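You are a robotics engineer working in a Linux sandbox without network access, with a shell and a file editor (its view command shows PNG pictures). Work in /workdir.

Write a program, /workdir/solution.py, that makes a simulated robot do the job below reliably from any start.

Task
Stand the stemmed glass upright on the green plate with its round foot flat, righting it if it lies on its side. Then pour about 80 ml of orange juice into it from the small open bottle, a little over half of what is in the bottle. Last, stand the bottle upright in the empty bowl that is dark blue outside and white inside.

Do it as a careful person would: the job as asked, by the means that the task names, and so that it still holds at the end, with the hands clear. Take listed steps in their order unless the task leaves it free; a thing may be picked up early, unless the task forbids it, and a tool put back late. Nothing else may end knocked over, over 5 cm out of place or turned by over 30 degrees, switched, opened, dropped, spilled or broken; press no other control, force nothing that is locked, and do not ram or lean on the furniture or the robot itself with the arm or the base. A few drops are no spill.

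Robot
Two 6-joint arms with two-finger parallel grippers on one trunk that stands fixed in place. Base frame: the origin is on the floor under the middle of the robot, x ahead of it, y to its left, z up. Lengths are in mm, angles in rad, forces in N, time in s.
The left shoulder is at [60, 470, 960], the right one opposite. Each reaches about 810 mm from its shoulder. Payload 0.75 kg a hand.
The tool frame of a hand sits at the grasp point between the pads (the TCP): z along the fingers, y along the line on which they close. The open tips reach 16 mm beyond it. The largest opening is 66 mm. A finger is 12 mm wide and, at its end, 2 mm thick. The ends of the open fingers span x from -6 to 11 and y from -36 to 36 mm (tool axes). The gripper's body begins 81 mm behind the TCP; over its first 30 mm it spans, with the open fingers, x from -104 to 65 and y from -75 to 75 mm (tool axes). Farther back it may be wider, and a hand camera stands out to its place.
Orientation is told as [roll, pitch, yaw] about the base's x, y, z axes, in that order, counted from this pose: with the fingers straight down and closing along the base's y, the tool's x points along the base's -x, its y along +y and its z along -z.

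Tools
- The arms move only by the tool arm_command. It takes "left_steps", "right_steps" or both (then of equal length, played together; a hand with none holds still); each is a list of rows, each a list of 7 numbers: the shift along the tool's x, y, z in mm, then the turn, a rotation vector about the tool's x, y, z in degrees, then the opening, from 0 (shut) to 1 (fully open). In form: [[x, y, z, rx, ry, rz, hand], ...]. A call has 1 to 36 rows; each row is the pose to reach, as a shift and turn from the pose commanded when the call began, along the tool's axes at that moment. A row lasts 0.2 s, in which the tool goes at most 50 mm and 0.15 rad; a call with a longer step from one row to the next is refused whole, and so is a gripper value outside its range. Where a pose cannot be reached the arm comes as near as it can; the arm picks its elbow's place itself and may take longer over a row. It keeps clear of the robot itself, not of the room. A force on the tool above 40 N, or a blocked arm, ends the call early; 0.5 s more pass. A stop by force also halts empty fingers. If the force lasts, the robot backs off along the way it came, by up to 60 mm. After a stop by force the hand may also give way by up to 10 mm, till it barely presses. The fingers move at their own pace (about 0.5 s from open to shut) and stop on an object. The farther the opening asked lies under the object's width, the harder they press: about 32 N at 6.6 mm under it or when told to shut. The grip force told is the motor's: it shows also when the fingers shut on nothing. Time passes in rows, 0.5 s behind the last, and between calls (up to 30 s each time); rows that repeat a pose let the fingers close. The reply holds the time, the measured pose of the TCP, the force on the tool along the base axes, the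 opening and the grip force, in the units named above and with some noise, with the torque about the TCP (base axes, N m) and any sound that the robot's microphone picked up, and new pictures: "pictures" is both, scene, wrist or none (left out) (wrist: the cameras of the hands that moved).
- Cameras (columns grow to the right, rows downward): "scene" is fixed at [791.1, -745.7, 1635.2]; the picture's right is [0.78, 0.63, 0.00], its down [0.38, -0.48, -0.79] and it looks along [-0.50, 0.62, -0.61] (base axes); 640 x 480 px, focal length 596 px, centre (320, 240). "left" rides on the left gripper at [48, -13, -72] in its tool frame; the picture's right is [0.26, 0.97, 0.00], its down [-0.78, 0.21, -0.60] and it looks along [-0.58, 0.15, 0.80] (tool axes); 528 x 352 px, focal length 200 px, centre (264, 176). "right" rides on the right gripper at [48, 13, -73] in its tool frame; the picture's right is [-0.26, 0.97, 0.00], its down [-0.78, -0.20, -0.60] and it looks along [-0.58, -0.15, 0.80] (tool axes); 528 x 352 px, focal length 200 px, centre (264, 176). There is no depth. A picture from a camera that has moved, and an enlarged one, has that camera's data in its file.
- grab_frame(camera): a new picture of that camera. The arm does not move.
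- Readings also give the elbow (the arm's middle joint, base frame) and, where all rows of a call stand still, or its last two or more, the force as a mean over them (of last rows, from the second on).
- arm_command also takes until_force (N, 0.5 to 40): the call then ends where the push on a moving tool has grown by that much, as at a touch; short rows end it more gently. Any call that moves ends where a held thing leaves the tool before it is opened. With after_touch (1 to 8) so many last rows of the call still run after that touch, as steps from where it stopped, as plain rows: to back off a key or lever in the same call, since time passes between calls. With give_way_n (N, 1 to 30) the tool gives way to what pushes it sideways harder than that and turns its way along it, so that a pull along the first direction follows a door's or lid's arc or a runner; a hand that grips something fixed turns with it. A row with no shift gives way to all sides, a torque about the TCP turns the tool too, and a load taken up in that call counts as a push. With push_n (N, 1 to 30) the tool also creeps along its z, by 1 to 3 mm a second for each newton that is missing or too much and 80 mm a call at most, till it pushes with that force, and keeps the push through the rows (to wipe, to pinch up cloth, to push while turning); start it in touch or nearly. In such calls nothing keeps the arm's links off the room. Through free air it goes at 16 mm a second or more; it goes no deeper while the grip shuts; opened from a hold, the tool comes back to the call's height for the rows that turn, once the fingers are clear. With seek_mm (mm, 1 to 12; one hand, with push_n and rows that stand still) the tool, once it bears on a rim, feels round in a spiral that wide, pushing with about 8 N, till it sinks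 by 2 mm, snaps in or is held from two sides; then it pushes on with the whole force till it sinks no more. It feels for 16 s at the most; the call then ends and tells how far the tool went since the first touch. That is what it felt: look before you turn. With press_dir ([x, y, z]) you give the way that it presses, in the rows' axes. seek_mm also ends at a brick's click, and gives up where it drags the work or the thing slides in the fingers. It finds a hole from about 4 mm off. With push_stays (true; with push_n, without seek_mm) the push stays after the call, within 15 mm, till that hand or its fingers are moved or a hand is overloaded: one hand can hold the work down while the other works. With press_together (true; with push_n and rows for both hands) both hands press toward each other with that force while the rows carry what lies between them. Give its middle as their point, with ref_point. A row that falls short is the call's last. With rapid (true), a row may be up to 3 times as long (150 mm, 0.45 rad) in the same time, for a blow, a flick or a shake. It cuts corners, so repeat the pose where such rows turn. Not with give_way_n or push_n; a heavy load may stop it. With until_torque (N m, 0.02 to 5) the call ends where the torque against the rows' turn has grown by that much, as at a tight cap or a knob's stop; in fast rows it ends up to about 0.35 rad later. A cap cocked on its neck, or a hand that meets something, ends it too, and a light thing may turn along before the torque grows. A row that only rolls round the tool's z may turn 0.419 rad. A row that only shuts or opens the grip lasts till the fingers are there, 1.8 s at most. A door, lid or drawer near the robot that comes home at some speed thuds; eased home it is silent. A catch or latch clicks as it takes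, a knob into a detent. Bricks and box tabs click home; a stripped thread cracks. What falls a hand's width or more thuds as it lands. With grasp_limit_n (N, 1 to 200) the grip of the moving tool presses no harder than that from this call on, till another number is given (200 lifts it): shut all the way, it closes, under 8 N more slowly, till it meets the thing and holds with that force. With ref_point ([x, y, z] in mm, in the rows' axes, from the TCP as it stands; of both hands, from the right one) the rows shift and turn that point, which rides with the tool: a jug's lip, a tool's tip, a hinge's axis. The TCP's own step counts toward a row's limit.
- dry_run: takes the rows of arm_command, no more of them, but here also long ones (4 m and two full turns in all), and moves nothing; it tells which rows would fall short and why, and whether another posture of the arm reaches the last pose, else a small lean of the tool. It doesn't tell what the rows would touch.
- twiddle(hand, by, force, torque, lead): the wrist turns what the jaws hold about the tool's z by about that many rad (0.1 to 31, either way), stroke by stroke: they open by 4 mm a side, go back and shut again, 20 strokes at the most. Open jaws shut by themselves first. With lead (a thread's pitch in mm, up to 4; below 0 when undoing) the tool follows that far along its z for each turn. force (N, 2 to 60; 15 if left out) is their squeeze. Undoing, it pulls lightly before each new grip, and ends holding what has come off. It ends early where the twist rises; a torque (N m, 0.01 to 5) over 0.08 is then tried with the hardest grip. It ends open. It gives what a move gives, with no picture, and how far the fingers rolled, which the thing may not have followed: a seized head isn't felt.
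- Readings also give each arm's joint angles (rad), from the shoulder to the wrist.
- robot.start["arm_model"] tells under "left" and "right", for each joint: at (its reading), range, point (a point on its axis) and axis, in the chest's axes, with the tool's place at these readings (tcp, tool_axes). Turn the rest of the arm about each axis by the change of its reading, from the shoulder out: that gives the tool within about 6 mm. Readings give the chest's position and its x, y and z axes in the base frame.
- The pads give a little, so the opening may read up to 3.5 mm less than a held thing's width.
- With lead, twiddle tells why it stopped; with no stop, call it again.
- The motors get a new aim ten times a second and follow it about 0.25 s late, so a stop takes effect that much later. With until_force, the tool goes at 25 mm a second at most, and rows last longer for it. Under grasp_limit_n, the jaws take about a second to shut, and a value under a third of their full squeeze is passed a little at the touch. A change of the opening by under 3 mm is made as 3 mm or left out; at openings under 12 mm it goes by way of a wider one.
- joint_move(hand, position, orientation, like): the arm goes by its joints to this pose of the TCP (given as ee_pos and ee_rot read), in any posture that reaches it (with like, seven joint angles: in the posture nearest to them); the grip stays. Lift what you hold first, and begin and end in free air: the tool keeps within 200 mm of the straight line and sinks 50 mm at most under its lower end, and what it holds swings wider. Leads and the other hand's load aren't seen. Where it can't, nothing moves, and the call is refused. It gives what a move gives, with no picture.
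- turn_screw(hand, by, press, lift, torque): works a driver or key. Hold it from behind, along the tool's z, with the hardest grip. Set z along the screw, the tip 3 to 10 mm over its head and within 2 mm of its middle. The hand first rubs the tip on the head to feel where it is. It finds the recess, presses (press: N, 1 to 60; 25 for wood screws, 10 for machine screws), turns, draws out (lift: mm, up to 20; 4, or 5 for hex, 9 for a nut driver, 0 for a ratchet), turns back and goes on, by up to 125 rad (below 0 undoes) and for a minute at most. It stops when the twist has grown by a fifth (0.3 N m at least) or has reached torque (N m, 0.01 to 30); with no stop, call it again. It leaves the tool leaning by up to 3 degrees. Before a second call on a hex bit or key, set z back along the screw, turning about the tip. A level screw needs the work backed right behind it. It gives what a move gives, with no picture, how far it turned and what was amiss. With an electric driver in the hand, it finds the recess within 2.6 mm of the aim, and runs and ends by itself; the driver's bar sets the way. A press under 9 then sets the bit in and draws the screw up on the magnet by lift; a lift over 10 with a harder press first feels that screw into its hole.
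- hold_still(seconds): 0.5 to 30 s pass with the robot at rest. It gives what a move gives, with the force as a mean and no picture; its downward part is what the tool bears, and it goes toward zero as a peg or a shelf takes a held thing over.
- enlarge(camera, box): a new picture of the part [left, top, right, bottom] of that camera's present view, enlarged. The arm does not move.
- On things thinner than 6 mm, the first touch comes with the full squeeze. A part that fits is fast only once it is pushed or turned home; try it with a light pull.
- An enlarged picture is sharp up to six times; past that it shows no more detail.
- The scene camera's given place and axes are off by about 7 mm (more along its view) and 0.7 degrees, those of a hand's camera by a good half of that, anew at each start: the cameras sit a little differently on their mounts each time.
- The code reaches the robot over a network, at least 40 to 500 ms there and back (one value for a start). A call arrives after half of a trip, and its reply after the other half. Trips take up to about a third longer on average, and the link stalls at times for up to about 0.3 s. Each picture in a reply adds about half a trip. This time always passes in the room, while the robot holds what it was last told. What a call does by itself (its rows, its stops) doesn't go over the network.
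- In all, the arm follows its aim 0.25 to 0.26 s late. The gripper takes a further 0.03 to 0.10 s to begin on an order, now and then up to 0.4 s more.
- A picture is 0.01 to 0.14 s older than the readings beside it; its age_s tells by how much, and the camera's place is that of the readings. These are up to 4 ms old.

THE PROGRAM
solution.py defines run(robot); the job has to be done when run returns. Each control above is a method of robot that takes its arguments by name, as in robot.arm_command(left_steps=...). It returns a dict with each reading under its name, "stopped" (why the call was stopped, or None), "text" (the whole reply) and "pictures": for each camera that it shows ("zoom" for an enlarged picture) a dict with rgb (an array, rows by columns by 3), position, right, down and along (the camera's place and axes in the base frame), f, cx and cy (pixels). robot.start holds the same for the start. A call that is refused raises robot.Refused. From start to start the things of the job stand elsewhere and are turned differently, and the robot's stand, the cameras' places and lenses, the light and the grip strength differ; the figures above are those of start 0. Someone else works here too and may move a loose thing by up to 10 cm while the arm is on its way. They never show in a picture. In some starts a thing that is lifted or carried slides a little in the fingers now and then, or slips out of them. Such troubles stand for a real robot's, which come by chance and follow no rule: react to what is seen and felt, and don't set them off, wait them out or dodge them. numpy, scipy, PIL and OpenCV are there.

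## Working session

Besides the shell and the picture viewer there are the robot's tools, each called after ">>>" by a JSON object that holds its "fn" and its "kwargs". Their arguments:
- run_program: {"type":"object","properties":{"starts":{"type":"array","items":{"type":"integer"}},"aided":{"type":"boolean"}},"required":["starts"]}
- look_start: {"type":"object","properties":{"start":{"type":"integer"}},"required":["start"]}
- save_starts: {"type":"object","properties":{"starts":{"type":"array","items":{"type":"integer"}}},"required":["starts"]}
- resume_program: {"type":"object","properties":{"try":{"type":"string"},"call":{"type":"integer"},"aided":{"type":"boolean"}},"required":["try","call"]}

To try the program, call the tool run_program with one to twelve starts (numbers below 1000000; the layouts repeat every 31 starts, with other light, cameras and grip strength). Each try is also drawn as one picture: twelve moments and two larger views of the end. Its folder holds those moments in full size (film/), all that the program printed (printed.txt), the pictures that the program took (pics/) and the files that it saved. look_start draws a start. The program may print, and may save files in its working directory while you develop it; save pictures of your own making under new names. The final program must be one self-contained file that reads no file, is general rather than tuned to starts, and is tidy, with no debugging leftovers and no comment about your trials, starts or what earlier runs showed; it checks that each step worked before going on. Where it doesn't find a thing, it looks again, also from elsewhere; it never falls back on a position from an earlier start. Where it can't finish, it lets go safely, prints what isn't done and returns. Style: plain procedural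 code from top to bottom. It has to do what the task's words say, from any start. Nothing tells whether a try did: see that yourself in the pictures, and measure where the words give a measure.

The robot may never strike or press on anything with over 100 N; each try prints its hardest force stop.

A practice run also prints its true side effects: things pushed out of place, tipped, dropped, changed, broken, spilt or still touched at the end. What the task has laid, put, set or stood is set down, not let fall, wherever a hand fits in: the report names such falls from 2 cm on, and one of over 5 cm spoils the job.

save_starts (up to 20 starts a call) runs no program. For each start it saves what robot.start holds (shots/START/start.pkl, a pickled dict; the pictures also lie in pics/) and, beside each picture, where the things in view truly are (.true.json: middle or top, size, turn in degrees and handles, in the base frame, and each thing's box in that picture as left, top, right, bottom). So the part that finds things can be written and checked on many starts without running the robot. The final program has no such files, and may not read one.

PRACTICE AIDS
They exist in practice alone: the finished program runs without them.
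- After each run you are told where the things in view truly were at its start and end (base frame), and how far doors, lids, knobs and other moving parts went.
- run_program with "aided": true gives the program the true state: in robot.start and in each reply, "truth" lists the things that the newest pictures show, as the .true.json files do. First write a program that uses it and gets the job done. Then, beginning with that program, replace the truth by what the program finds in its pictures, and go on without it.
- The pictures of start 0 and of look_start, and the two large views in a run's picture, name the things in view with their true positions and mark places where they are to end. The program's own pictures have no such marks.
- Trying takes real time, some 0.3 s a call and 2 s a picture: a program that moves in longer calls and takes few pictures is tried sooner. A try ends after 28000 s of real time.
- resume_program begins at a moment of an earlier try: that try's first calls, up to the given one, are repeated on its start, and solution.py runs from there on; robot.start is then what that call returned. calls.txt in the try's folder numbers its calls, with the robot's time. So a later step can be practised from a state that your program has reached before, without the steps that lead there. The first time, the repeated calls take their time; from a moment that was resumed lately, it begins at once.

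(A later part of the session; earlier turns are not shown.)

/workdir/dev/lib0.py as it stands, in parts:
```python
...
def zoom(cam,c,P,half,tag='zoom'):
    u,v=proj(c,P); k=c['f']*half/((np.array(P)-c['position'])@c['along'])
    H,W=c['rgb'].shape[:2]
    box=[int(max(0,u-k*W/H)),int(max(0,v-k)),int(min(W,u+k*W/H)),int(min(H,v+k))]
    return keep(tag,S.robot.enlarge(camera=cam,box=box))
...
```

>>> {"fn": "run_program", "kwargs": {"starts": [805179,761014,904390,106386,936593,298889,211319,687986,230928,740278,808610,431533]}}

```text
start 805179: the program ran to its end; ended at 389 s after 199 calls; force stops 0; side effects: none; picture: runs/064_start805179/film.png
truly, at the start (base frame, mm): coupe glass middle [417.0, -382.0, 948.0], turned -160.0 degrees; side plate middle [436.0, -190.0, 910.0], turned 20.0 degrees; juice bottle middle [349.0, 245.0, 964.0], turned 110.0 degrees; cereal bowl middle [465.0, 60.0, 934.0], turned -90.0 degrees; lid middle [430.0, -530.0, 1007.0], turned -90.0 degrees; tea tin middle [430.0, -530.0, 956.0], turned -90.0 degrees; bottle cap middle [520.0, 240.0, 908.0], turned -90.0 degrees; tea towel middle [433.0, 770.0, 903.0], its own corners [[319.0, 603.0, 901.0], [324.0, 605.0, 903.0], [323.0, 612.0, 904.0], [323.0, 616.0, 906.0]], 27% lying open; slice of bread middle [666.0, 507.0, 926.0]; slice of bread middle [664.0, 510.0, 913.0]; bread plate middle [665.0, 510.0, 910.0], turned -90.0 degrees; sponge middle [675.0, -426.0, 914.0]
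truly, at the end (base frame, mm): coupe glass middle [437.0, -191.0, 983.0], turned -164.0 degrees; side plate middle [436.0, -190.0, 910.0], turned 20.0 degrees; juice bottle middle [465.0, 56.0, 972.0], turned 135.0 degrees; cereal bowl middle [465.0, 60.0, 934.0], turned -90.0 degrees; lid middle [430.0, -530.0, 1007.0], turned -90.0 degrees; bottle cap middle [520.0, 240.0, 908.0], turned -90.0 degrees; tea tin middle [430.0, -530.0, 956.0], turned -90.0 degrees
truly, parts that move: spray rocker turns from 12 (shut) to 0 (open) degrees: 0 at the start, 0 to 0 on the way, 0 at the end; pause button slides from 3 (shut) to 0 (open) mm: -0 at the start, -0 to -0 on the way, -0 at the end; spray head slides from 0 (shut) to 150 (open) mm: -0 at the start, -0 to -0 on the way, -0 at the end; strainer knob slides from 0 (shut) to 4 (open) mm: 0 at the start, 0 to 0 on the way, 0 at the end
Done: the glass stands on the plate with about 78 ml in it, the bottle in the bowl.

start 761014: the program ran to its end; ended at 528 s after 262 calls; force stops 0; side effects: none; picture: runs/064_start761014/film.png
truly, at the start (base frame, mm): coupe glass middle [473.0, -342.0, 956.0], turned -133.0 degrees; side plate middle [467.0, -166.0, 910.0], turned -24.0 degrees; juice bottle middle [476.0, 267.0, 964.0], turned 129.0 degrees; cereal bowl middle [496.0, 122.0, 934.0], turned -176.0 degrees; lid middle [480.0, -480.0, 1007.0], turned -90.0 degrees; tea tin middle [480.0, -480.0, 956.0], turned -90.0 degrees; bottle cap middle [570.0, 290.0, 908.0], turned -90.0 degrees
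truly, at the end (base frame, mm): coupe glass middle [470.0, -169.0, 983.0], turned -156.0 degrees; side plate middle [467.0, -166.0, 910.0], turned -24.0 degrees; juice bottle middle [497.0, 118.0, 972.0], turned 141.0 degrees; cereal bowl middle [496.0, 121.0, 934.0], turned -174.0 degrees; lid middle [480.0, -480.0, 1007.0], turned -90.0 degrees; tea tin middle [480.0, -480.0, 956.0], turned -90.0 degrees; bottle cap middle [570.0, 290.0, 908.0], turned -90.0 degrees
truly, parts that move: spray head slides from 0 (shut) to 150 (open) mm: -0 at the start, -0 to -0 on the way, -0 at the end; top drawer slides from 0 (shut) to 475 (open) mm: 0 at the start, 0 to 0 on the way, 0 at the end; toaster browning dial turns from 0 (shut) to 250 (open) degrees: 100 at the start, 100 to 100 on the way, 100 at the end; strainer knob slides from 0 (shut) to 4 (open) mm: 0 at the start, 0 to 0 on the way, 0 at the end
Done: the glass stands on the plate with about 80 ml in it, the bottle in the bowl.

start 904390: the program ran to its end; ended at 363 s after 218 calls; force stops 0; side effects: none; picture: runs/064_start904390/film.png
truly, at the start (base frame, mm): coupe glass middle [417.0, -382.0, 948.0], turned -160.0 degrees; side plate middle [410.0, -180.0, 910.0], turned -10.0 degrees; juice bottle middle [411.0, 209.0, 964.0], turned -40.0 degrees; cereal bowl middle [425.0, 48.0, 934.0], turned 164.0 degrees; lid middle [430.0, -530.0, 1007.0], turned -90.0 degrees; tea tin middle [430.0, -530.0, 956.0], turned -90.0 degrees; bottle cap middle [520.0, 240.0, 908.0], turned -90.0 degrees; tea towel middle [433.0, 770.0, 903.0], its own corners [[319.0, 603.0, 901.0], [324.0, 605.0, 903.0], [323.0, 612.0, 904.0], [323.0, 616.0, 906.0]], 27% lying open;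 slice of bread middle [666.0, 507.0, 926.0]; slice of bread middle [664.0, 510.0, 913.0]; bread plate middle [665.0, 510.0, 910.0], turned -90.0 degrees
truly, at the end (base frame, mm): coupe glass middle [413.0, -183.0, 983.0], turned -158.0 degrees; side plate middle [410.0, -180.0, 910.0], turned -10.0 degrees; juice bottle middle [426.0, 46.0, 972.0], turned -51.0 degrees; cereal bowl middle [425.0, 48.0, 934.0], turned 164.0 degrees; lid middle [430.0, -530.0, 1007.0], turned -90.0 degrees; bottle cap middle [520.0, 240.0, 908.0], turned -90.0 degrees; tea tin middle [430.0, -530.0, 956.0], turned -90.0 degrees
truly, parts that move: spray rocker turns from 12 (shut) to 0 (open) degrees: 0 at the start, 0 to 0 on the way, 0 at the end; spray head slides from 0 (shut) to 150 (open) mm: -0 at the start, -0 to -0 on the way, -0 at the end; toaster browning dial turns from 0 (shut) to 250 (open) degrees: 100 at the start, 100 to 100 on the way, 100 at the end
Done: the glass stands on the plate with about 80 ml in it, the bottle in the bowl.

start 106386: the program ran to its end; ended at 592 s after 327 calls; force stops 0; side effects: none; picture: runs/064_start106386/film.png
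truly, at the start (base frame, mm): coupe glass middle [517.0, -382.0, 948.0], turned -160.0 degrees; side plate middle [491.0, -184.0, 910.0], turned 74.0 degrees; juice bottle middle [556.0, 222.0, 964.0], turned 92.0 degrees; cereal bowl middle [565.0, 60.0, 934.0], turned -90.0 degrees; lid middle [530.0, -530.0, 1007.0], turned -90.0 degrees; tea tin middle [530.0, -530.0, 956.0], turned -90.0 degrees
truly, at the end (base frame, mm): coupe glass middle [492.0, -185.0, 983.0], turned -162.0 degrees; side plate middle [491.0, -184.0, 910.0], turned 74.0 degrees; juice bottle middle [564.0, 59.0, 972.0], turned 49.0 degrees; cereal bowl middle [565.0, 60.0, 934.0], turned -90.0 degrees; lid middle [530.0, -530.0, 1007.0], turned -90.0 degrees
truly, parts that move: spray rocker turns from 12 (shut) to 0 (open) degrees: 0 at the start, 0 to 0 on the way, 0 at the end; spray head slides from 0 (shut) to 150 (open) mm: -0 at the start, -0 to -0 on the way, -0 at the end; toaster browning dial turns from 0 (shut) to 250 (open) degrees: 100 at the start, 100 to 100 on the way, 100 at the end; top drawer slides from 0 (shut) to 475 (open) mm: 0 at the start, 0 to 0 on the way, 0 at the end
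While pouring the juice: the bottle has pivoted too far in the fingers.
Done: the glass stands on the plate with about 77 ml in it, the bottle in the bowl.

start 936593: the program ran to its end; ended at 432 s after 231 calls; force stops 0; side effects: none; picture: runs/064_start936593/film.png
truly, at the start (base frame, mm): coupe glass middle [481.0, -440.0, 957.0], turned -108.0 degrees; side plate middle [437.0, -279.0, 910.0], turned 13.0 degrees; juice bottle middle [410.0, 170.0, 964.0], turned 162.0 degrees; cereal bowl middle [515.0, 10.0, 934.0], turned -90.0 degrees; lid middle [480.0, -580.0, 1007.0], turned -90.0 degrees; tea tin middle [480.0, -580.0, 956.0], turned -90.0 degrees; tea towel middle [483.0, 720.0, 903.0], its own corners [[369.0, 553.0, 901.0], [374.0, 555.0, 903.0], [373.0, 562.0, 904.0], [373.0, 566.0, 906.0]], 27% lying open
truly, at the end (base frame, mm): coupe glass middle [440.0, -280.0, 983.0], turned -167.0 degrees; side plate middle [437.0, -279.0, 910.0], turned 13.0 degrees; juice bottle middle [517.0, 10.0, 972.0], turned 134.0 degrees; cereal bowl middle [515.0, 10.0, 934.0], turned -90.0 degrees; lid middle [480.0, -580.0, 1007.0], turned -90.0 degrees; bottle cap middle [570.0, 190.0, 908.0], turned -90.0 degrees; tea tin middle [480.0, -580.0, 956.0], turned -90.0 degrees
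truly, parts that move: spray rocker turns from 12 (shut) to 0 (open) degrees: 0 at the start, 0 to 0 on the way, 0 at the end; spray head slides from 0 (shut) to 150 (open) mm: -0 at the start, -0 to -0 on the way, -0 at the end
Done: the glass stands on the plate with about 80 ml in it, the bottle in the bowl.

start 298889: the program ran to its end; ended at 379 s after 209 calls; force stops 0; side effects: none; picture: runs/064_start298889/film.png
truly, at the start (base frame, mm): coupe glass middle [471.0, -340.0, 957.0], turned -132.0 degrees; side plate middle [466.0, -172.0, 910.0], turned -43.0 degrees; juice bottle middle [467.0, 286.0, 964.0], turned 166.0 degrees; cereal bowl middle [534.0, 147.0, 934.0], turned -171.0 degrees; lid middle [480.0, -480.0, 1007.0], turned -90.0 degrees; tea tin middle [480.0, -480.0, 956.0], turned -90.0 degrees; bottle cap middle [570.0, 290.0, 908.0], turned -90.0 degrees
truly, at the end (base frame, mm): coupe glass middle [468.0, -173.0, 983.0], turned -159.0 degrees; side plate middle [466.0, -172.0, 910.0], turned -43.0 degrees; juice bottle middle [537.0, 148.0, 972.0], turned 147.0 degrees; cereal bowl middle [534.0, 147.0, 934.0], turned -171.0 degrees; lid middle [480.0, -480.0, 1007.0], turned -90.0 degrees; bottle cap middle [570.0, 290.0, 908.0], turned -90.0 degrees
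truly, parts that move: spray rocker turns from 12 (shut) to 0 (open) degrees: 0 at the start, 0 to 0 on the way, 0 at the end; spray head slides from 0 (shut) to 150 (open) mm: -0 at the start, -0 to -0 on the way, -0 at the end; toaster browning dial turns from 0 (shut) to 250 (open) degrees: 100 at the start, 100 to 100 on the way, 100 at the end; top drawer slides from 0 (shut) to 475 (open) mm: 0 at the start, 0 to 0 on the way, 0 at the end
Done: the glass stands on the plate with about 79 ml in it, the bottle in the bowl.

start 211319: the program ran to its end; ended at 410 s after 229 calls; force stops 0; side effects: none; picture: runs/064_start211319/film.png
truly, at the start (base frame, mm): coupe glass middle [430.0, -394.0, 957.0], turned -72.0 degrees; side plate middle [474.0, -238.0, 910.0], turned -71.0 degrees; juice bottle middle [471.0, 180.0, 964.0], turned -175.0 degrees; cereal bowl middle [365.0, 42.0, 934.0], turned -83.0 degrees; lid middle [430.0, -530.0, 1007.0], turned -90.0 degrees; tea tin middle [430.0, -530.0, 956.0], turned -90.0 degrees; bottle cap middle [520.0, 240.0, 908.0], turned -90.0 degrees; tea towel middle [433.0, 770.0, 903.0], its own corners [[319.0, 603.0, 901.0], [324.0, 605.0, 903.0], [323.0, 612.0, 904.0], [323.0, 616.0, 906.0]], 27% lying open; slice of bread middle [666.0, 507.0, 926.0]; slice of bread middle [664.0, 510.0, 913.0]; bread plate middle [665.0, 510.0, 910.0], turned -90.0 degrees; sponge middle [675.0, -522.0, 914.0]
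truly, at the end (base frame, mm): coupe glass middle [474.0, -239.0, 983.0], turned -144.0 degrees; side plate middle [474.0, -238.0, 910.0], turned -71.0 degrees; juice bottle middle [367.0, 43.0, 972.0], turned 128.0 degrees; cereal bowl middle [365.0, 42.0, 934.0], turned -83.0 degrees; lid middle [430.0, -530.0, 1007.0], turned -90.0 degrees; bottle cap middle [520.0, 240.0, 908.0], turned -90.0 degrees; tea tin middle [430.0, -530.0, 956.0], turned -90.0 degrees
truly, parts that move: spray rocker turns from 12 (shut) to 0 (open) degrees: 0 at the start, 0 to 0 on the way, 0 at the end; spray head slides from 0 (shut) to 150 (open) mm: -0 at the start, -0 to -0 on the way, -0 at the end; toaster browning dial turns from 0 (shut) to 250 (open) degrees: 100 at the start, 100 to 100 on the way, 100 at the end
Done: the glass stands on the plate with about 80 ml in it, the bottle in the bowl.

start 687986: the program ran to its end; ended at 371 s after 211 calls; force stops 0; side effects: none; picture: runs/064_start687986/film.png
truly, at the start (base frame, mm): coupe glass middle [522.0, -370.0, 952.0], turned -138.0 degrees; side plate middle [551.0, -269.0, 910.0], turned -167.0 degrees; juice bottle middle [531.0, 203.0, 964.0], turned 96.0 degrees; cereal bowl middle [556.0, -11.0, 934.0], turned 72.0 degrees; lid middle [530.0, -530.0, 1007.0], turned -90.0 degrees; tea tin middle [530.0, -530.0, 956.0], turned -90.0 degrees
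truly, at the end (base frame, mm): coupe glass middle [553.0, -271.0, 983.0], turned -155.0 degrees; side plate middle [551.0, -269.0, 910.0], turned -167.0 degrees; juice bottle middle [558.0, -10.0, 972.0], turned 47.0 degrees; cereal bowl middle [556.0, -11.0, 934.0], turned 72.0 degrees; lid middle [530.0, -530.0, 1007.0], turned -90.0 degrees
truly, parts that move: spray head slides from 0 (shut) to 150 (open) mm: -0 at the start, -0 to -0 on the way, -0 at the end; toaster browning dial turns from 0 (shut) to 250 (open) degrees: 100 at the start, 100 to 100 on the way, 100 at the end; pause button slides from 3 (shut) to 0 (open) mm: -0 at the start, -0 to -0 on the way, -0 at the end; spray rocker turns from 12 (shut) to 0 (open) degrees: 0 at the start, 0 to 0 on the way, 0 at the end
Done: the glass stands on the plate with about 81 ml in it, the bottle in the bowl.

start 230928: the program ran to its end; ended at 412 s after 217 calls; force stops 0; side effects: none; picture: runs/064_start230928/film.png
truly, at the start (base frame, mm): coupe glass middle [417.0, -382.0, 948.0], turned -160.0 degrees; side plate middle [427.0, -177.0, 910.0], turned -41.0 degrees; juice bottle middle [347.0, 209.0, 964.0], turned 22.0 degrees; cereal bowl middle [485.0, 81.0, 934.0], turned 173.0 degrees; lid middle [430.0, -530.0, 1007.0], turned -90.0 degrees; tea tin middle [430.0, -530.0, 956.0], turned -90.0 degrees; bottle cap middle [520.0, 240.0, 908.0], turned -90.0 degrees; tea towel middle [433.0, 770.0, 903.0], its own corners [[319.0, 603.0, 901.0], [324.0, 605.0, 903.0], [323.0, 612.0, 904.0], [323.0, 616.0, 906.0]], 27% lying open; slice of bread middle [666.0, 507.0, 926.0]; slice of bread middle [664.0, 510.0, 913.0]; bread plate middle [665.0, 510.0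, 910.0], turned -90.0 degrees; sponge middle [675.0, -439.0, 914.0]
truly, at the end (base frame, mm): coupe glass middle [428.0, -178.0, 983.0], turned -159.0 degrees; side plate middle [427.0, -177.0, 910.0], turned -41.0 degrees; juice bottle middle [484.0, 79.0, 972.0], turned 47.0 degrees; cereal bowl middle [485.0, 81.0, 934.0], turned 173.0 degrees; lid middle [430.0, -530.0, 1007.0], turned -90.0 degrees; bottle cap middle [520.0, 240.0, 908.0], turned -90.0 degrees; tea tin middle [430.0, -530.0, 956.0], turned -90.0 degrees
truly, parts that move: spray rocker turns from 12 (shut) to 0 (open) degrees: 0 at the start, 0 to 0 on the way, 0 at the end; pause button slides from 3 (shut) to 0 (open) mm: -0 at the start, -0 to -0 on the way, -0 at the end; spray head slides from 0 (shut) to 150 (open) mm: -0 at the start, -0 to -0 on the way, -0 at the end; strainer knob slides from 0 (shut) to 4 (open) mm: 0 at the start, 0 to 0 on the way, 0 at the end
Done: the glass stands on the plate with about 77 ml in it, the bottle in the bowl.

start 740278: the program ran to its end; ended at 373 s after 222 calls; force stops 0; side effects: none; picture: runs/064_start740278/film.png
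truly, at the start (base frame, mm): coupe glass middle [477.0, -335.0, 948.0], turned -132.0 degrees; side plate middle [480.0, -149.0, 910.0], turned -91.0 degrees; juice bottle middle [463.0, 266.0, 964.0], turned 61.0 degrees; cereal bowl middle [538.0, 96.0, 934.0], turned 105.0 degrees; lid middle [480.0, -480.0, 1007.0], turned -90.0 degrees; tea tin middle [480.0, -480.0, 956.0], turned -90.0 degrees; bottle cap middle [570.0, 290.0, 908.0], turned -90.0 degrees
truly, at the end (base frame, mm): coupe glass middle [481.0, -150.0, 983.0], turned -148.0 degrees; side plate middle [480.0, -149.0, 910.0], turned -91.0 degrees; juice bottle middle [540.0, 97.0, 972.0], turned 50.0 degrees; cereal bowl middle [539.0, 97.0, 934.0], turned 104.0 degrees; lid middle [480.0, -480.0, 1007.0], turned -90.0 degrees; tea tin middle [480.0, -480.0, 956.0], turned -90.0 degrees; bottle cap middle [570.0, 290.0, 908.0], turned -90.0 degrees
truly, parts that move: spray rocker turns from 12 (shut) to 0 (open) degrees: 0 at the start, 0 to 0 on the way, 0 at the end; spray head slides from 0 (shut) to 150 (open) mm: -0 at the start, -0 to -0 on the way, -0 at the end; toaster browning dial turns from 0 (shut) to 250 (open) degrees: 100 at the start, 100 to 100 on the way, 100 at the end; top drawer slides from 0 (shut) to 475 (open) mm: 0 at the start, 0 to 0 on the way, 0 at the end; tap spout turns from -29 (shut) to 75 (open) degrees: -29.3 at the start, -29.3 to -29.3 on the way, -29.3 at the end; strainer knob slides from 0 (shut) to 4 (open) mm: 0 at the start, 0 to 0 on the way, 0 at the end
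Done: the glass stands on the plate with about 80 ml in it, the bottle in the bowl.

start 808610: the program ran to its end; ended at 384 s after 208 calls; force stops 0; side effects: none; picture: runs/064_start808610/film.png
truly, at the start (base frame, mm): coupe glass middle [480.0, -309.0, 952.0], turned -90.0 degrees; side plate middle [471.0, -198.0, 910.0], turned -104.0 degrees; juice bottle middle [437.0, 321.0, 964.0], turned 63.0 degrees; cereal bowl middle [517.0, 74.0, 934.0], turned 97.0 degrees; lid middle [480.0, -480.0, 1007.0], turned -90.0 degrees; tea tin middle [480.0, -480.0, 956.0], turned -90.0 degrees; bottle cap middle [570.0, 290.0, 908.0], turned -90.0 degrees
truly, at the end (base frame, mm): coupe glass middle [471.0, -198.0, 983.0], turned -146.0 degrees; side plate middle [470.0, -198.0, 910.0], turned -104.0 degrees; juice bottle middle [518.0, 72.0, 972.0], turned 51.0 degrees; cereal bowl middle [517.0, 74.0, 934.0], turned 97.0 degrees; lid middle [480.0, -480.0, 1007.0], turned -90.0 degrees; tea tin middle [480.0, -480.0, 956.0], turned -90.0 degrees; bottle cap middle [570.0, 290.0, 908.0], turned -90.0 degrees
truly, parts that move: spray rocker turns from 12 (shut) to 0 (open) degrees: 0 at the start, 0 to 0 on the way, 0 at the end; spray head slides from 0 (shut) to 150 (open) mm: -0 at the start, -0 to -0 on the way, -0 at the end; pause button slides from 3 (shut) to 0 (open) mm: -0 at the start, -0 to -0 on the way, -0 at the end; top drawer slides from 0 (shut) to 475 (open) mm: 0 at the start, 0 to 0 on the way, 0 at the end; toaster browning dial turns from 0 (shut) to 250 (open) degrees: 100 at the start, 100 to 100 on the way, 100 at the end; strainer knob slides from 0 (shut) to 4 (open) mm: 0 at the start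, 0 to 0 on the way, 0 at the end
Done: the glass stands on the plate with about 83 ml in it, the bottle in the bowl.

start 431533: the program ran to its end; ended at 403 s after 205 calls; force stops 0; side effects: none; picture: runs/064_start431533/film.png
truly, at the start (base frame, mm): coupe glass middle [429.0, -367.0, 952.0], turned -114.0 degrees; side plate middle [442.0, -256.0, 910.0], turned 21.0 degrees; juice bottle middle [366.0, 193.0, 964.0], turned 140.0 degrees; cereal bowl middle [410.0, -39.0, 934.0], turned -179.0 degrees; lid middle [430.0, -530.0, 1007.0], turned -90.0 degrees; tea tin middle [430.0, -530.0, 956.0], turned -90.0 degrees; bottle cap middle [520.0, 240.0, 908.0], turned -90.0 degrees; tea towel middle [433.0, 770.0, 903.0], its own corners [[319.0, 603.0, 901.0], [324.0, 605.0, 903.0], [323.0, 612.0, 904.0], [323.0, 616.0, 906.0]], 27% lying open; slice of bread middle [666.0, 507.0, 926.0]; slice of bread middle [664.0, 510.0, 913.0]; bread plate middle [665.0, 510.0, 910.0], turned -90.0 degrees
truly, at the end (base frame, mm): coupe glass middle [446.0, -256.0, 983.0], turned -165.0 degrees; side plate middle [442.0, -256.0, 910.0], turned 21.0 degrees; juice bottle middle [412.0, -38.0, 972.0], turned 126.0 degrees; cereal bowl middle [410.0, -39.0, 934.0], turned -179.0 degrees; lid middle [430.0, -530.0, 1007.0], turned -90.0 degrees; bottle cap middle [520.0, 240.0, 908.0], turned -90.0 degrees
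truly, parts that move: spray rocker turns from 12 (shut) to 0 (open) degrees: 0 at the start, 0 to 0 on the way, 0 at the end; spray head slides from 0 (shut) to 150 (open) mm: -0 at the start, -0 to -0 on the way, -0 at the end
Done: the glass stands on the plate with about 81 ml in it, the bottle in the bowl.
```

```bash
cd /workdir; python - <<'E'
from PIL import Image
import glob
ds=sorted(glob.glob('runs/064_*'))
W=Image.new('RGB',(4*480,3*360))
for i,d in enumerate(ds):
    im=Image.open(d+'/film.png').convert('RGB').crop((53,600,587,1000)).resize((480,360))
    W.paste(im,(480*(i%4),360*(i//4)))
W.save('dev/v.png')
E
cmp solution.py dev/final_064.py && echo same; grep -nE "open\(|pickle|truth|start [0-9]|TODO|debug" solution.py; awk 'length>135' solution.py | wc -l
```

```text
same
0
```

View /workdir/dev/v.png

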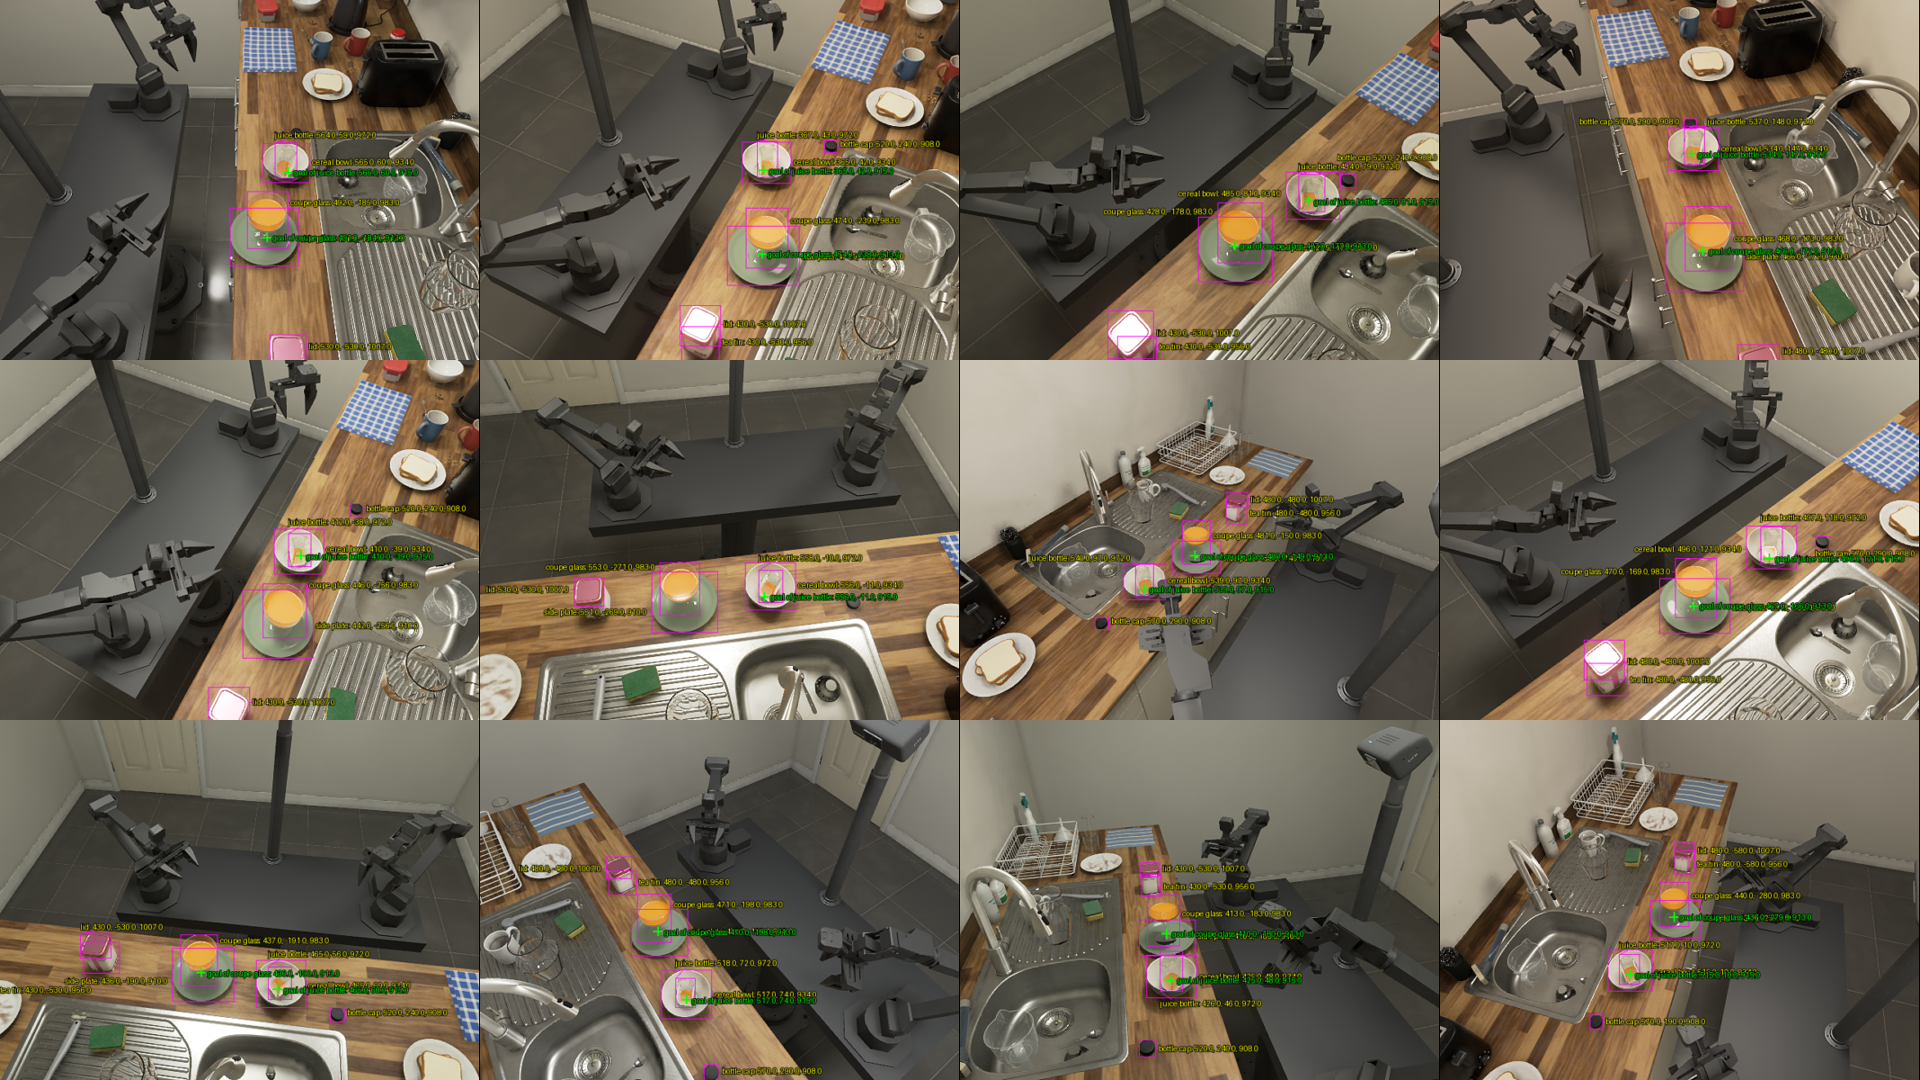

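>>> {"fn": "run_program", "kwargs": {"starts": [310015]}}

```text
start 310015: the simulator could not run this start; take another
```

>>> {"fn": "run_program", "kwargs": {"starts": [906726,92222,787884,274052,928885,216311,405885,288733,350162,825416,46965,205738]}}

```text
start 906726: the program ran to its end; ended at 603 s after 414 calls; force stops 0; side effects: bottle tipped; spilled 89 ml or g; bottle was dropped, not set down; something was spilt; picture: runs/066_start906726/film.png
truly, at the start (base frame, mm): coupe glass middle [467.0, -332.0, 948.0], turned -160.0 degrees; side plate middle [458.0, -121.0, 910.0], turned -176.0 degrees; juice bottle middle [419.0, 245.0, 964.0], turned -143.0 degrees; cereal bowl middle [515.0, 110.0, 934.0], turned -90.0 degrees; lid middle [480.0, -480.0, 1007.0], turned -90.0 degrees; tea tin middle [480.0, -480.0, 956.0], turned -90.0 degrees; bottle cap middle [570.0, 290.0, 908.0], turned -90.0 degrees
truly, at the end (base frame, mm): coupe glass middle [459.0, -123.0, 983.0], turned -154.0 degrees; side plate middle [458.0, -121.0, 910.0], turned -176.0 degrees; juice bottle middle [382.0, 176.0, 924.0], turned -144.0 degrees; cereal bowl middle [515.0, 110.0, 934.0], turned -90.0 degrees; lid middle [480.0, -480.0, 1007.0], turned -90.0 degrees; tea tin middle [480.0, -480.0, 956.0], turned -90.0 degrees; bottle cap middle [570.0, 290.0, 908.0], turned -90.0 degrees
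truly, parts that move: spray head slides from 0 (shut) to 150 (open) mm: -0 at the start, -0 to -0 on the way, -0 at the end; spray rocker turns from 12 (shut) to 0 (open) degrees: 0 at the start, 0 to 0 on the way, 0 at the end
While pouring the juice: the left arm did not get through: stopped in row 13 (left hand): the held thing left the tool; the commanded pose is now the measured one.
While pouring the juice: the bottle was not found.
While pouring the juice: the bottle was not found.
While pouring the juice: the bottle was not found.
While pouring the juice: the bottle was not found.
While pouring the juice: the bottle was not found.
While pouring the juice: the bottle was not found.
While pouring the juice: the bottle was not found.
While pouring the juice: the bottle was not found.
While pouring the juice: the bottle was not found.
Not done: pouring the juice, standing the bottle in the bowl. About 0 ml are poured.

start 92222: the program ran to its end; ended at 450 s after 226 calls; force stops 0; side effects: none; picture: runs/066_start92222/film.png
truly, at the start (base frame, mm): coupe glass middle [467.0, -332.0, 948.0], turned -160.0 degrees; side plate middle [484.0, -102.0, 910.0], turned -98.0 degrees; juice bottle middle [380.0, 278.0, 964.0], turned 71.0 degrees; cereal bowl middle [537.0, 133.0, 934.0], turned -113.0 degrees; lid middle [480.0, -480.0, 1007.0], turned -90.0 degrees; tea tin middle [480.0, -480.0, 956.0], turned -90.0 degrees; bottle cap middle [570.0, 290.0, 908.0], turned -90.0 degrees
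truly, at the end (base frame, mm): coupe glass middle [485.0, -100.0, 983.0], turned -154.0 degrees; side plate middle [484.0, -102.0, 910.0], turned -98.0 degrees; juice bottle middle [536.0, 130.0, 972.0], turned 56.0 degrees; cereal bowl middle [537.0, 133.0, 934.0], turned -113.0 degrees; lid middle [480.0, -480.0, 1007.0], turned -90.0 degrees; tea tin middle [480.0, -480.0, 956.0], turned -90.0 degrees; bottle cap middle [570.0, 290.0, 908.0], turned -90.0 degrees
truly, parts that move: spray rocker turns from 12 (shut) to 0 (open) degrees: 0 at the start, 0 to 0 on the way, 0 at the end; spray head slides from 0 (shut) to 150 (open) mm: -0 at the start, -0 to -0 on the way, -0 at the end; pause button slides from 3 (shut) to 0 (open) mm: -0 at the start, -0 to -0 on the way, -0 at the end; strainer knob slides from 0 (shut) to 4 (open) mm: 0 at the start, 0 to 0 on the way, 0 at the end
Done: the glass stands on the plate with about 78 ml in it, the bottle in the bowl.

start 787884: the program ran to its end; ended at 591 s after 276 calls; force stops 0; side effects: none; picture: runs/066_start787884/film.png
truly, at the start (base frame, mm): coupe glass middle [488.0, -338.0, 956.0], turned -49.0 degrees; side plate middle [479.0, -165.0, 910.0], turned 59.0 degrees; juice bottle middle [453.0, 320.0, 964.0], turned -78.0 degrees; cereal bowl middle [471.0, 135.0, 934.0], turned -149.0 degrees; lid middle [480.0, -480.0, 1007.0], turned -90.0 degrees; tea tin middle [480.0, -480.0, 956.0], turned -90.0 degrees; bottle cap middle [570.0, 290.0, 908.0], turned -90.0 degrees
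truly, at the end (base frame, mm): coupe glass middle [480.0, -165.0, 983.0], turned -126.0 degrees; side plate middle [479.0, -165.0, 910.0], turned 60.0 degrees; juice bottle middle [474.0, 135.0, 972.0], turned -128.0 degrees; cereal bowl middle [471.0, 135.0, 934.0], turned -149.0 degrees; lid middle [480.0, -480.0, 1007.0], turned -90.0 degrees; tea tin middle [480.0, -480.0, 956.0], turned -90.0 degrees; bottle cap middle [570.0, 290.0, 908.0], turned -90.0 degrees
truly, parts that move: spray head slides from 0 (shut) to 150 (open) mm: -0 at the start, -0 to -0 on the way, -0 at the end; top drawer slides from 0 (shut) to 475 (open) mm: 0 at the start, 0 to 0 on the way, 0 at the end; toaster browning dial turns from 0 (shut) to 250 (open) degrees: 100 at the start, 100 to 100 on the way, 100 at the end; toaster cancel button slides from 0 (shut) to 2 (open) mm: -0 at the start, -0 to -0 on the way, -0 at the end
Done: the glass stands on the plate with about 81 ml in it, the bottle in the bowl.

start 274052: the program ran to its end; ended at 407 s after 219 calls; force stops 0; side effects: none; picture: runs/066_start274052/film.png
truly, at the start (base frame, mm): coupe glass middle [534.0, -363.0, 952.0], turned -60.0 degrees; side plate middle [505.0, -264.0, 910.0], turned -8.0 degrees; juice bottle middle [511.0, 200.0, 964.0], turned -79.0 degrees; cereal bowl middle [565.0, 60.0, 934.0], turned -90.0 degrees; lid middle [530.0, -530.0, 1007.0], turned -90.0 degrees; tea tin middle [530.0, -530.0, 956.0], turned -90.0 degrees
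truly, at the end (base frame, mm): coupe glass middle [512.0, -263.0, 983.0], turned -139.0 degrees; side plate middle [506.0, -264.0, 910.0], turned -8.0 degrees; juice bottle middle [567.0, 59.0, 972.0], turned -130.0 degrees; cereal bowl middle [565.0, 60.0, 934.0], turned -90.0 degrees; lid middle [530.0, -530.0, 1007.0], turned -90.0 degrees
truly, parts that move: spray rocker turns from 12 (shut) to 0 (open) degrees: 0 at the start, 0 to 0 on the way, 0 at the end; spray head slides from 0 (shut) to 150 (open) mm: -0 at the start, -0 to -0 on the way, -0 at the end; toaster browning dial turns from 0 (shut) to 250 (open) degrees: 100 at the start, 100 to 100 on the way, 100 at the end
Done: the glass stands on the plate with about 79 ml in it, the bottle in the bowl.

start 928885: the program ran to its end; ended at 164 s after 114 calls; force stops 0; side effects: none; picture: runs/066_start928885/film.png
truly, at the start (base frame, mm): coupe glass middle [474.0, -345.0, 957.0], turned -126.0 degrees; side plate middle [448.0, -182.0, 910.0], turned -172.0 degrees; juice bottle middle [452.0, 269.0, 964.0], turned 9.0 degrees; cereal bowl middle [456.0, 80.0, 934.0], turned 72.0 degrees; lid middle [480.0, -480.0, 1007.0], turned -90.0 degrees; tea tin middle [480.0, -480.0, 956.0], turned -90.0 degrees; bottle cap middle [570.0, 290.0, 908.0], turned -90.0 degrees
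truly, at the end (base frame, mm): coupe glass middle [492.0, -354.0, 987.0], turned 119.0 degrees; side plate middle [448.0, -182.0, 910.0], turned -172.0 degrees; juice bottle middle [452.0, 269.0, 964.0], turned 9.0 degrees; cereal bowl middle [456.0, 80.0, 934.0], turned 72.0 degrees; lid middle [480.0, -480.0, 1007.0], turned -90.0 degrees; tea tin middle [480.0, -480.0, 956.0], turned -90.0 degrees; bottle cap middle [570.0, 290.0, 908.0], turned -90.0 degrees
truly, parts that move: spray rocker turns from 12 (shut) to 0 (open) degrees: 0 at the start, 0 to 0 on the way, 0 at the end; spray head slides from 0 (shut) to 150 (open) mm: -0 at the start, -0 to -0 on the way, -0 at the end
While standing the glass on the plate: the plate is not where it was.
While standing the glass on the plate: the plate is not where it was.
While standing the glass on the plate: the plate is not where it was.
While standing the glass on the plate: the plate is not where it was.
While standing the glass on the plate: the plate is not where it was.
While standing the glass on the plate: the plate is not where it was.
While standing the glass on the plate: the plate is not where it was.
While standing the glass on the plate: the plate is not where it was.
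While standing the glass on the plate: the plate is not where it was.
While standing the glass on the plate: the plate is not where it was.
Not done: standing the glass on the plate, pouring the juice, standing the bottle in the bowl. About 0 ml are poured.

start 216311: the program ran to its end; ended at 416 s after 229 calls; force stops 0; side effects: none; picture: runs/066_start216311/film.png
truly, at the start (base frame, mm): coupe glass middle [524.0, -362.0, 952.0], turned -116.0 degrees; side plate middle [522.0, -250.0, 910.0], turned 133.0 degrees; juice bottle middle [478.0, 195.0, 964.0], turned -38.0 degrees; cereal bowl middle [478.0, -11.0, 934.0], turned -6.0 degrees; lid middle [530.0, -530.0, 1007.0], turned -90.0 degrees; tea tin middle [530.0, -530.0, 956.0], turned -90.0 degrees
truly, at the end (base frame, mm): coupe glass middle [524.0, -251.0, 983.0], turned -137.0 degrees; side plate middle [522.0, -250.0, 910.0], turned 133.0 degrees; juice bottle middle [476.0, -12.0, 972.0], turned -49.0 degrees; cereal bowl middle [478.0, -11.0, 934.0], turned -6.0 degrees; lid middle [530.0, -530.0, 1007.0], turned -90.0 degrees
truly, parts that move: spray rocker turns from 12 (shut) to 0 (open) degrees: 0 at the start, 0 to 0 on the way, 0 at the end; spray head slides from 0 (shut) to 150 (open) mm: -0 at the start, -0 to -0 on the way, -0 at the end
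Done: the glass stands on the plate with about 84 ml in it, the bottle in the bowl.

start 405885: the program ran to its end; ended at 460 s after 234 calls; force stops 0; side effects: none; picture: runs/066_start405885/film.png
truly, at the start (base frame, mm): coupe glass middle [517.0, -382.0, 948.0], turned -160.0 degrees; side plate middle [548.0, -180.0, 910.0], turned 72.0 degrees; juice bottle middle [460.0, 274.0, 964.0], turned -48.0 degrees; cereal bowl middle [565.0, 60.0, 934.0], turned -90.0 degrees; lid middle [530.0, -530.0, 1007.0], turned -90.0 degrees; tea tin middle [530.0, -530.0, 956.0], turned -90.0 degrees
truly, at the end (base frame, mm): coupe glass middle [550.0, -181.0, 983.0], turned -164.0 degrees; side plate middle [548.0, -180.0, 910.0], turned 72.0 degrees; juice bottle middle [566.0, 61.0, 972.0], turned -41.0 degrees; cereal bowl middle [565.0, 60.0, 934.0], turned -90.0 degrees
truly, parts that move: spray rocker turns from 12 (shut) to 0 (open) degrees: 0 at the start, 0 to 0 on the way, 0 at the end; spray head slides from 0 (shut) to 150 (open) mm: -0 at the start, -0 to -0 on the way, -0 at the end; top drawer slides from 0 (shut) to 475 (open) mm: 0 at the start, 0 to 0 on the way, 0 at the end; toaster browning dial turns from 0 (shut) to 250 (open) degrees: 100 at the start, 100 to 100 on the way, 100 at the end; strainer knob slides from 0 (shut) to 4 (open) mm: 0 at the start, 0 to 0 on the way, 0 at the end
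Done: the glass stands on the plate with about 77 ml in it, the bottle in the bowl.

start 288733: the program ran to its end; ended at 370 s after 222 calls; force stops 0; side effects: none; picture: runs/066_start288733/film.png
truly, at the start (base frame, mm): coupe glass middle [467.0, -332.0, 948.0], turned -160.0 degrees; side plate middle [496.0, -109.0, 910.0], turned 0.0 degrees; juice bottle middle [395.0, 305.0, 964.0], turned -139.0 degrees; cereal bowl middle [467.0, 130.0, 934.0], turned -115.0 degrees; lid middle [480.0, -480.0, 1007.0], turned -90.0 degrees; tea tin middle [480.0, -480.0, 956.0], turned -90.0 degrees; bottle cap middle [570.0, 290.0, 908.0], turned -90.0 degrees
truly, at the end (base frame, mm): coupe glass middle [497.0, -111.0, 983.0], turned -161.0 degrees; side plate middle [496.0, -109.0, 910.0], turned 0.0 degrees; juice bottle middle [468.0, 129.0, 972.0], turned -129.0 degrees; cereal bowl middle [467.0, 130.0, 934.0], turned -115.0 degrees; lid middle [480.0, -480.0, 1007.0], turned -90.0 degrees; tea tin middle [480.0, -480.0, 956.0], turned -90.0 degrees; bottle cap middle [570.0, 290.0, 908.0], turned -90.0 degrees
truly, parts that move: spray rocker turns from 12 (shut) to 0 (open) degrees: 0 at the start, 0 to 0 on the way, 0 at the end; pause button slides from 3 (shut) to 0 (open) mm: -0 at the start, -0 to -0 on the way, -0 at the end; spray head slides from 0 (shut) to 150 (open) mm: -0 at the start, -0 to -0 on the way, -0 at the end; top drawer slides from 0 (shut) to 475 (open) mm: 0 at the start, 0 to 0 on the way, 0 at the end
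Done: the glass stands on the plate with about 81 ml in it, the bottle in the bowl.

start 350162: the program ran to its end; ended at 427 s after 216 calls; force stops 0; side effects: none; picture: runs/066_start350162/film.png
truly, at the start (base frame, mm): coupe glass middle [417.0, -382.0, 948.0], turned -160.0 degrees; side plate middle [458.0, -194.0, 910.0], turned 26.0 degrees; juice bottle middle [349.0, 239.0, 964.0], turned 51.0 degrees; cereal bowl middle [485.0, 73.0, 934.0], turned -64.0 degrees; lid middle [430.0, -530.0, 1007.0], turned -90.0 degrees; tea tin middle [430.0, -530.0, 956.0], turned -90.0 degrees; bottle cap middle [520.0, 240.0, 908.0], turned -90.0 degrees; tea towel middle [433.0, 770.0, 903.0], its own corners [[319.0, 603.0, 901.0], [324.0, 605.0, 903.0], [323.0, 612.0, 904.0], [323.0, 616.0, 906.0]], 27% lying open; slice of bread middle [666.0, 507.0, 926.0]; slice of bread middle [664.0, 510.0, 913.0]; bread plate middle [665.0, 510.0, 910.0], turned -90.0 degrees
truly, at the end (base frame, mm): coupe glass middle [460.0, -196.0, 983.0], turned -163.0 degrees; side plate middle [458.0, -194.0, 910.0], turned 26.0 degrees; juice bottle middle [482.0, 71.0, 972.0], turned 49.0 degrees; cereal bowl middle [485.0, 72.0, 934.0], turned -62.0 degrees; lid middle [430.0, -530.0, 1007.0], turned -90.0 degrees; tea tin middle [430.0, -530.0, 956.0], turned -90.0 degrees; bottle cap middle [520.0, 240.0, 908.0], turned -90.0 degrees
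truly, parts that move: spray rocker turns from 12 (shut) to 0 (open) degrees: 0 at the start, 0 to 0 on the way, 0 at the end; pause button slides from 3 (shut) to 0 (open) mm: -0 at the start, -0 to -0 on the way, -0 at the end; spray head slides from 0 (shut) to 150 (open) mm: -0 at the start, -0 to -0 on the way, -0 at the end; strainer knob slides from 0 (shut) to 4 (open) mm: 0 at the start, 0 to 0 on the way, 0 at the end
Done: the glass stands on the plate with about 78 ml in it, the bottle in the bowl.

start 825416: the program ran to its end; ended at 553 s after 264 calls; force stops 0; side effects: none; picture: runs/066_start825416/film.png
truly, at the start (base frame, mm): coupe glass middle [534.0, -397.0, 957.0], turned -60.0 degrees; side plate middle [555.0, -237.0, 910.0], turned 23.0 degrees; juice bottle middle [497.0, 263.0, 964.0], turned 151.0 degrees; cereal bowl middle [528.0, 86.0, 934.0], turned 113.0 degrees; lid middle [530.0, -530.0, 1007.0], turned -90.0 degrees; tea tin middle [530.0, -530.0, 956.0], turned -90.0 degrees
truly, at the end (base frame, mm): coupe glass middle [557.0, -228.0, 983.0], turned -136.0 degrees; side plate middle [555.0, -237.0, 910.0], turned 23.0 degrees; juice bottle middle [531.0, 87.0, 972.0], turned 144.0 degrees; cereal bowl middle [528.0, 86.0, 934.0], turned 113.0 degrees; lid middle [530.0, -530.0, 1007.0], turned -90.0 degrees
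truly, parts that move: spray rocker turns from 12 (shut) to 0 (open) degrees: 0 at the start, 0 to 0 on the way, 0 at the end; spray head slides from 0 (shut) to 150 (open) mm: -0 at the start, -0 to -0 on the way, -0 at the end; top drawer slides from 0 (shut) to 475 (open) mm: 0 at the start, 0 to 0 on the way, 0 at the end; toaster browning dial turns from 0 (shut) to 250 (open) degrees: 100 at the start, 100 to 100 on the way, 100 at the end
Done: the glass stands on the plate with about 80 ml in it, the bottle in the bowl.

start 46965: the program ran to its end; ended at 345 s after 193 calls; force stops 0; side effects: none; picture: runs/066_start46965/film.png
truly, at the start (base frame, mm): coupe glass middle [467.0, -332.0, 948.0], turned -160.0 degrees; side plate middle [456.0, -103.0, 910.0], turned 75.0 degrees; juice bottle middle [449.0, 324.0, 964.0], turned 115.0 degrees; cereal bowl middle [493.0, 145.0, 934.0], turned -136.0 degrees; lid middle [480.0, -480.0, 1007.0], turned -90.0 degrees; tea tin middle [480.0, -480.0, 956.0], turned -90.0 degrees; bottle cap middle [570.0, 290.0, 908.0], turned -90.0 degrees
truly, at the end (base frame, mm): coupe glass middle [457.0, -103.0, 983.0], turned -154.0 degrees; side plate middle [456.0, -103.0, 910.0], turned 75.0 degrees; juice bottle middle [491.0, 143.0, 972.0], turned 144.0 degrees; cereal bowl middle [493.0, 145.0, 934.0], turned -135.0 degrees; lid middle [480.0, -480.0, 1007.0], turned -90.0 degrees; tea tin middle [480.0, -480.0, 956.0], turned -90.0 degrees; bottle cap middle [570.0, 290.0, 908.0], turned -90.0 degrees
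truly, parts that move: spray rocker turns from 12 (shut) to 0 (open) degrees: 0 at the start, 0 to 0 on the way, 0 at the end; spray head slides from 0 (shut) to 150 (open) mm: -0 at the start, -0 to -0 on the way, -0 at the end; pause button slides from 3 (shut) to 0 (open) mm: -0 at the start, -0 to -0 on the way, -0 at the end; top drawer slides from 0 (shut) to 475 (open) mm: 0 at the start, 0 to 0 on the way, 0 at the end; toaster browning dial turns from 0 (shut) to 250 (open) degrees: 100 at the start, 100 to 100 on the way, 100 at the end
Done: the glass stands on the plate with about 78 ml in it, the bottle in the bowl.

start 205738: the program ran to its end; ended at 350 s after 192 calls; force stops 0; side effects: none; picture: runs/066_start205738/film.png
truly, at the start (base frame, mm): coupe glass middle [417.0, -382.0, 948.0], turned -160.0 degrees; side plate middle [448.0, -170.0, 910.0], turned -87.0 degrees; juice bottle middle [347.0, 163.0, 964.0], turned -85.0 degrees; cereal bowl middle [467.0, 106.0, 934.0], turned -94.0 degrees; lid middle [430.0, -530.0, 1007.0], turned -90.0 degrees; tea tin middle [430.0, -530.0, 956.0], turned -90.0 degrees; bottle cap middle [520.0, 240.0, 908.0], turned -90.0 degrees; tea towel middle [433.0, 770.0, 903.0], its own corners [[319.0, 603.0, 901.0], [324.0, 605.0, 903.0], [323.0, 612.0, 904.0], [323.0, 616.0, 906.0]], 27% lying open; slice of bread middle [666.0, 507.0, 926.0]; slice of bread middle [664.0, 510.0, 913.0]; bread plate middle [665.0, 510.0, 910.0], turned -90.0 degrees
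truly, at the end (base frame, mm): coupe glass middle [450.0, -170.0, 983.0], turned -160.0 degrees; side plate middle [448.0, -170.0, 910.0], turned -87.0 degrees; juice bottle middle [469.0, 105.0, 972.0], turned -43.0 degrees; cereal bowl middle [467.0, 106.0, 934.0], turned -94.0 degrees; lid middle [430.0, -530.0, 1007.0], turned -90.0 degrees; bottle cap middle [520.0, 240.0, 908.0], turned -90.0 degrees; tea tin middle [430.0, -530.0, 956.0], turned -90.0 degrees
truly, parts that move: spray rocker turns from 12 (shut) to 0 (open) degrees: 0 at the start, 0 to 0 on the way, 0 at the end; pause button slides from 3 (shut) to 0 (open) mm: -0 at the start, -0 to -0 on the way, -0 at the end; spray head slides from 0 (shut) to 150 (open) mm: -0 at the start, -0 to -0 on the way, -0 at the end
Done: the glass stands on the plate with about 78 ml in it, the bottle in the bowl.
```

```bash
cd /workdir; cmp solution.py dev/final_064.py && echo same; ls runs/066_start928885/pics | grep png | tr '\n' ' '; echo; ls runs/066_start906726/film | tr '\n' ' '; echo; sed -n 50,85p runs/066_start906726/calls.txt | awk '{printf "%s:%s:%s ", $1,$2,substr($4,1,3)}'; python - <<'E'
from PIL import Image, ImageDraw
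import glob,os
r='runs/066_start928885/pics/'
z=sorted(glob.glob(r+'*zoom.png'))
fs=[r+'000_left.png',r+'000_right.png',r+'000_scene.png']+z[5:10]+sorted(glob.glob('runs/066_start906726/film/*.png'))[3:7]
W=Image.new('RGB',(4*480,3*340))
for i,f in enumerate(fs):
    im=Image.open(f).convert('RGB'); k=min(480/im.size[0],340/im.size[1]); im=im.resize((int(im.size[0]*k),int(im.size[1]*k)))
    ImageDraw.Draw(im).text((4,4),f[14:],fill=(255,255,0))
    W.paste(im,(480*(i%4),340*(i//4)))
W.save('dev/v.png')
E
```

```text
same
000_left.png 000_right.png 000_scene.png 001_zoom.png 002_zoom.png 006_zoom.png 011_zoom.png 014_zoom.png 022_zoom.png 023_zoom.png 036_zoom.png 040_zoom.png 041_zoom.png 046_zoom.png 050_zoom.png 051_zoom.png 056_zoom.png 060_zoom.png 061_zoom.png 066_zoom.png 070_zoom.png 071_zoom.png 077_zoom.png 081_zoom.png 082_zoom.png 087_zoom.png 091_zoom.png 092_zoom.png 096_zoom.png 100_zoom.png 101_zoom.png 106_zoom.png 110_zoom.png 111_zoom.png 117_zoom.png 120_zoom.png 121_zoom.png 
00_0s.png 01_26s.png 02_55s.png 03_91s.png 04_116s.png 05_148s.png 06_185s.png 07_231s.png 08_287s.png 09_399s.png 10_497s.png 11_603s.png 
50:81.0:enl 51:81.8:enl 52:84.2:joi 53:84.4:enl 54:84.9:enl 55:87.4:joi 56:90.6:hol 57:90.8:enl 58:93.2:arm 59:94.7:hol 60:94.9:enl 61:97.0:arm 62:98.2:arm 63:99.6:hol 64:99.8:enl 65:102.5:arm 66:103.7:arm 67:105.4:arm 68:109.3:arm 69:111.0:hol 70:112.7:arm 71:116.0:arm 72:117.7:joi 73:117.9:enl 74:118.4:enl 75:119.6:enl 76:120.9:enl 77:122.3:enl 78:124.7:joi 79:127.9:hol 80:128.1:enl 81:128.5:enl 82:129.4:enl 83:130.2:enl 84:131.1:enl 85:133.2:joi 
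```

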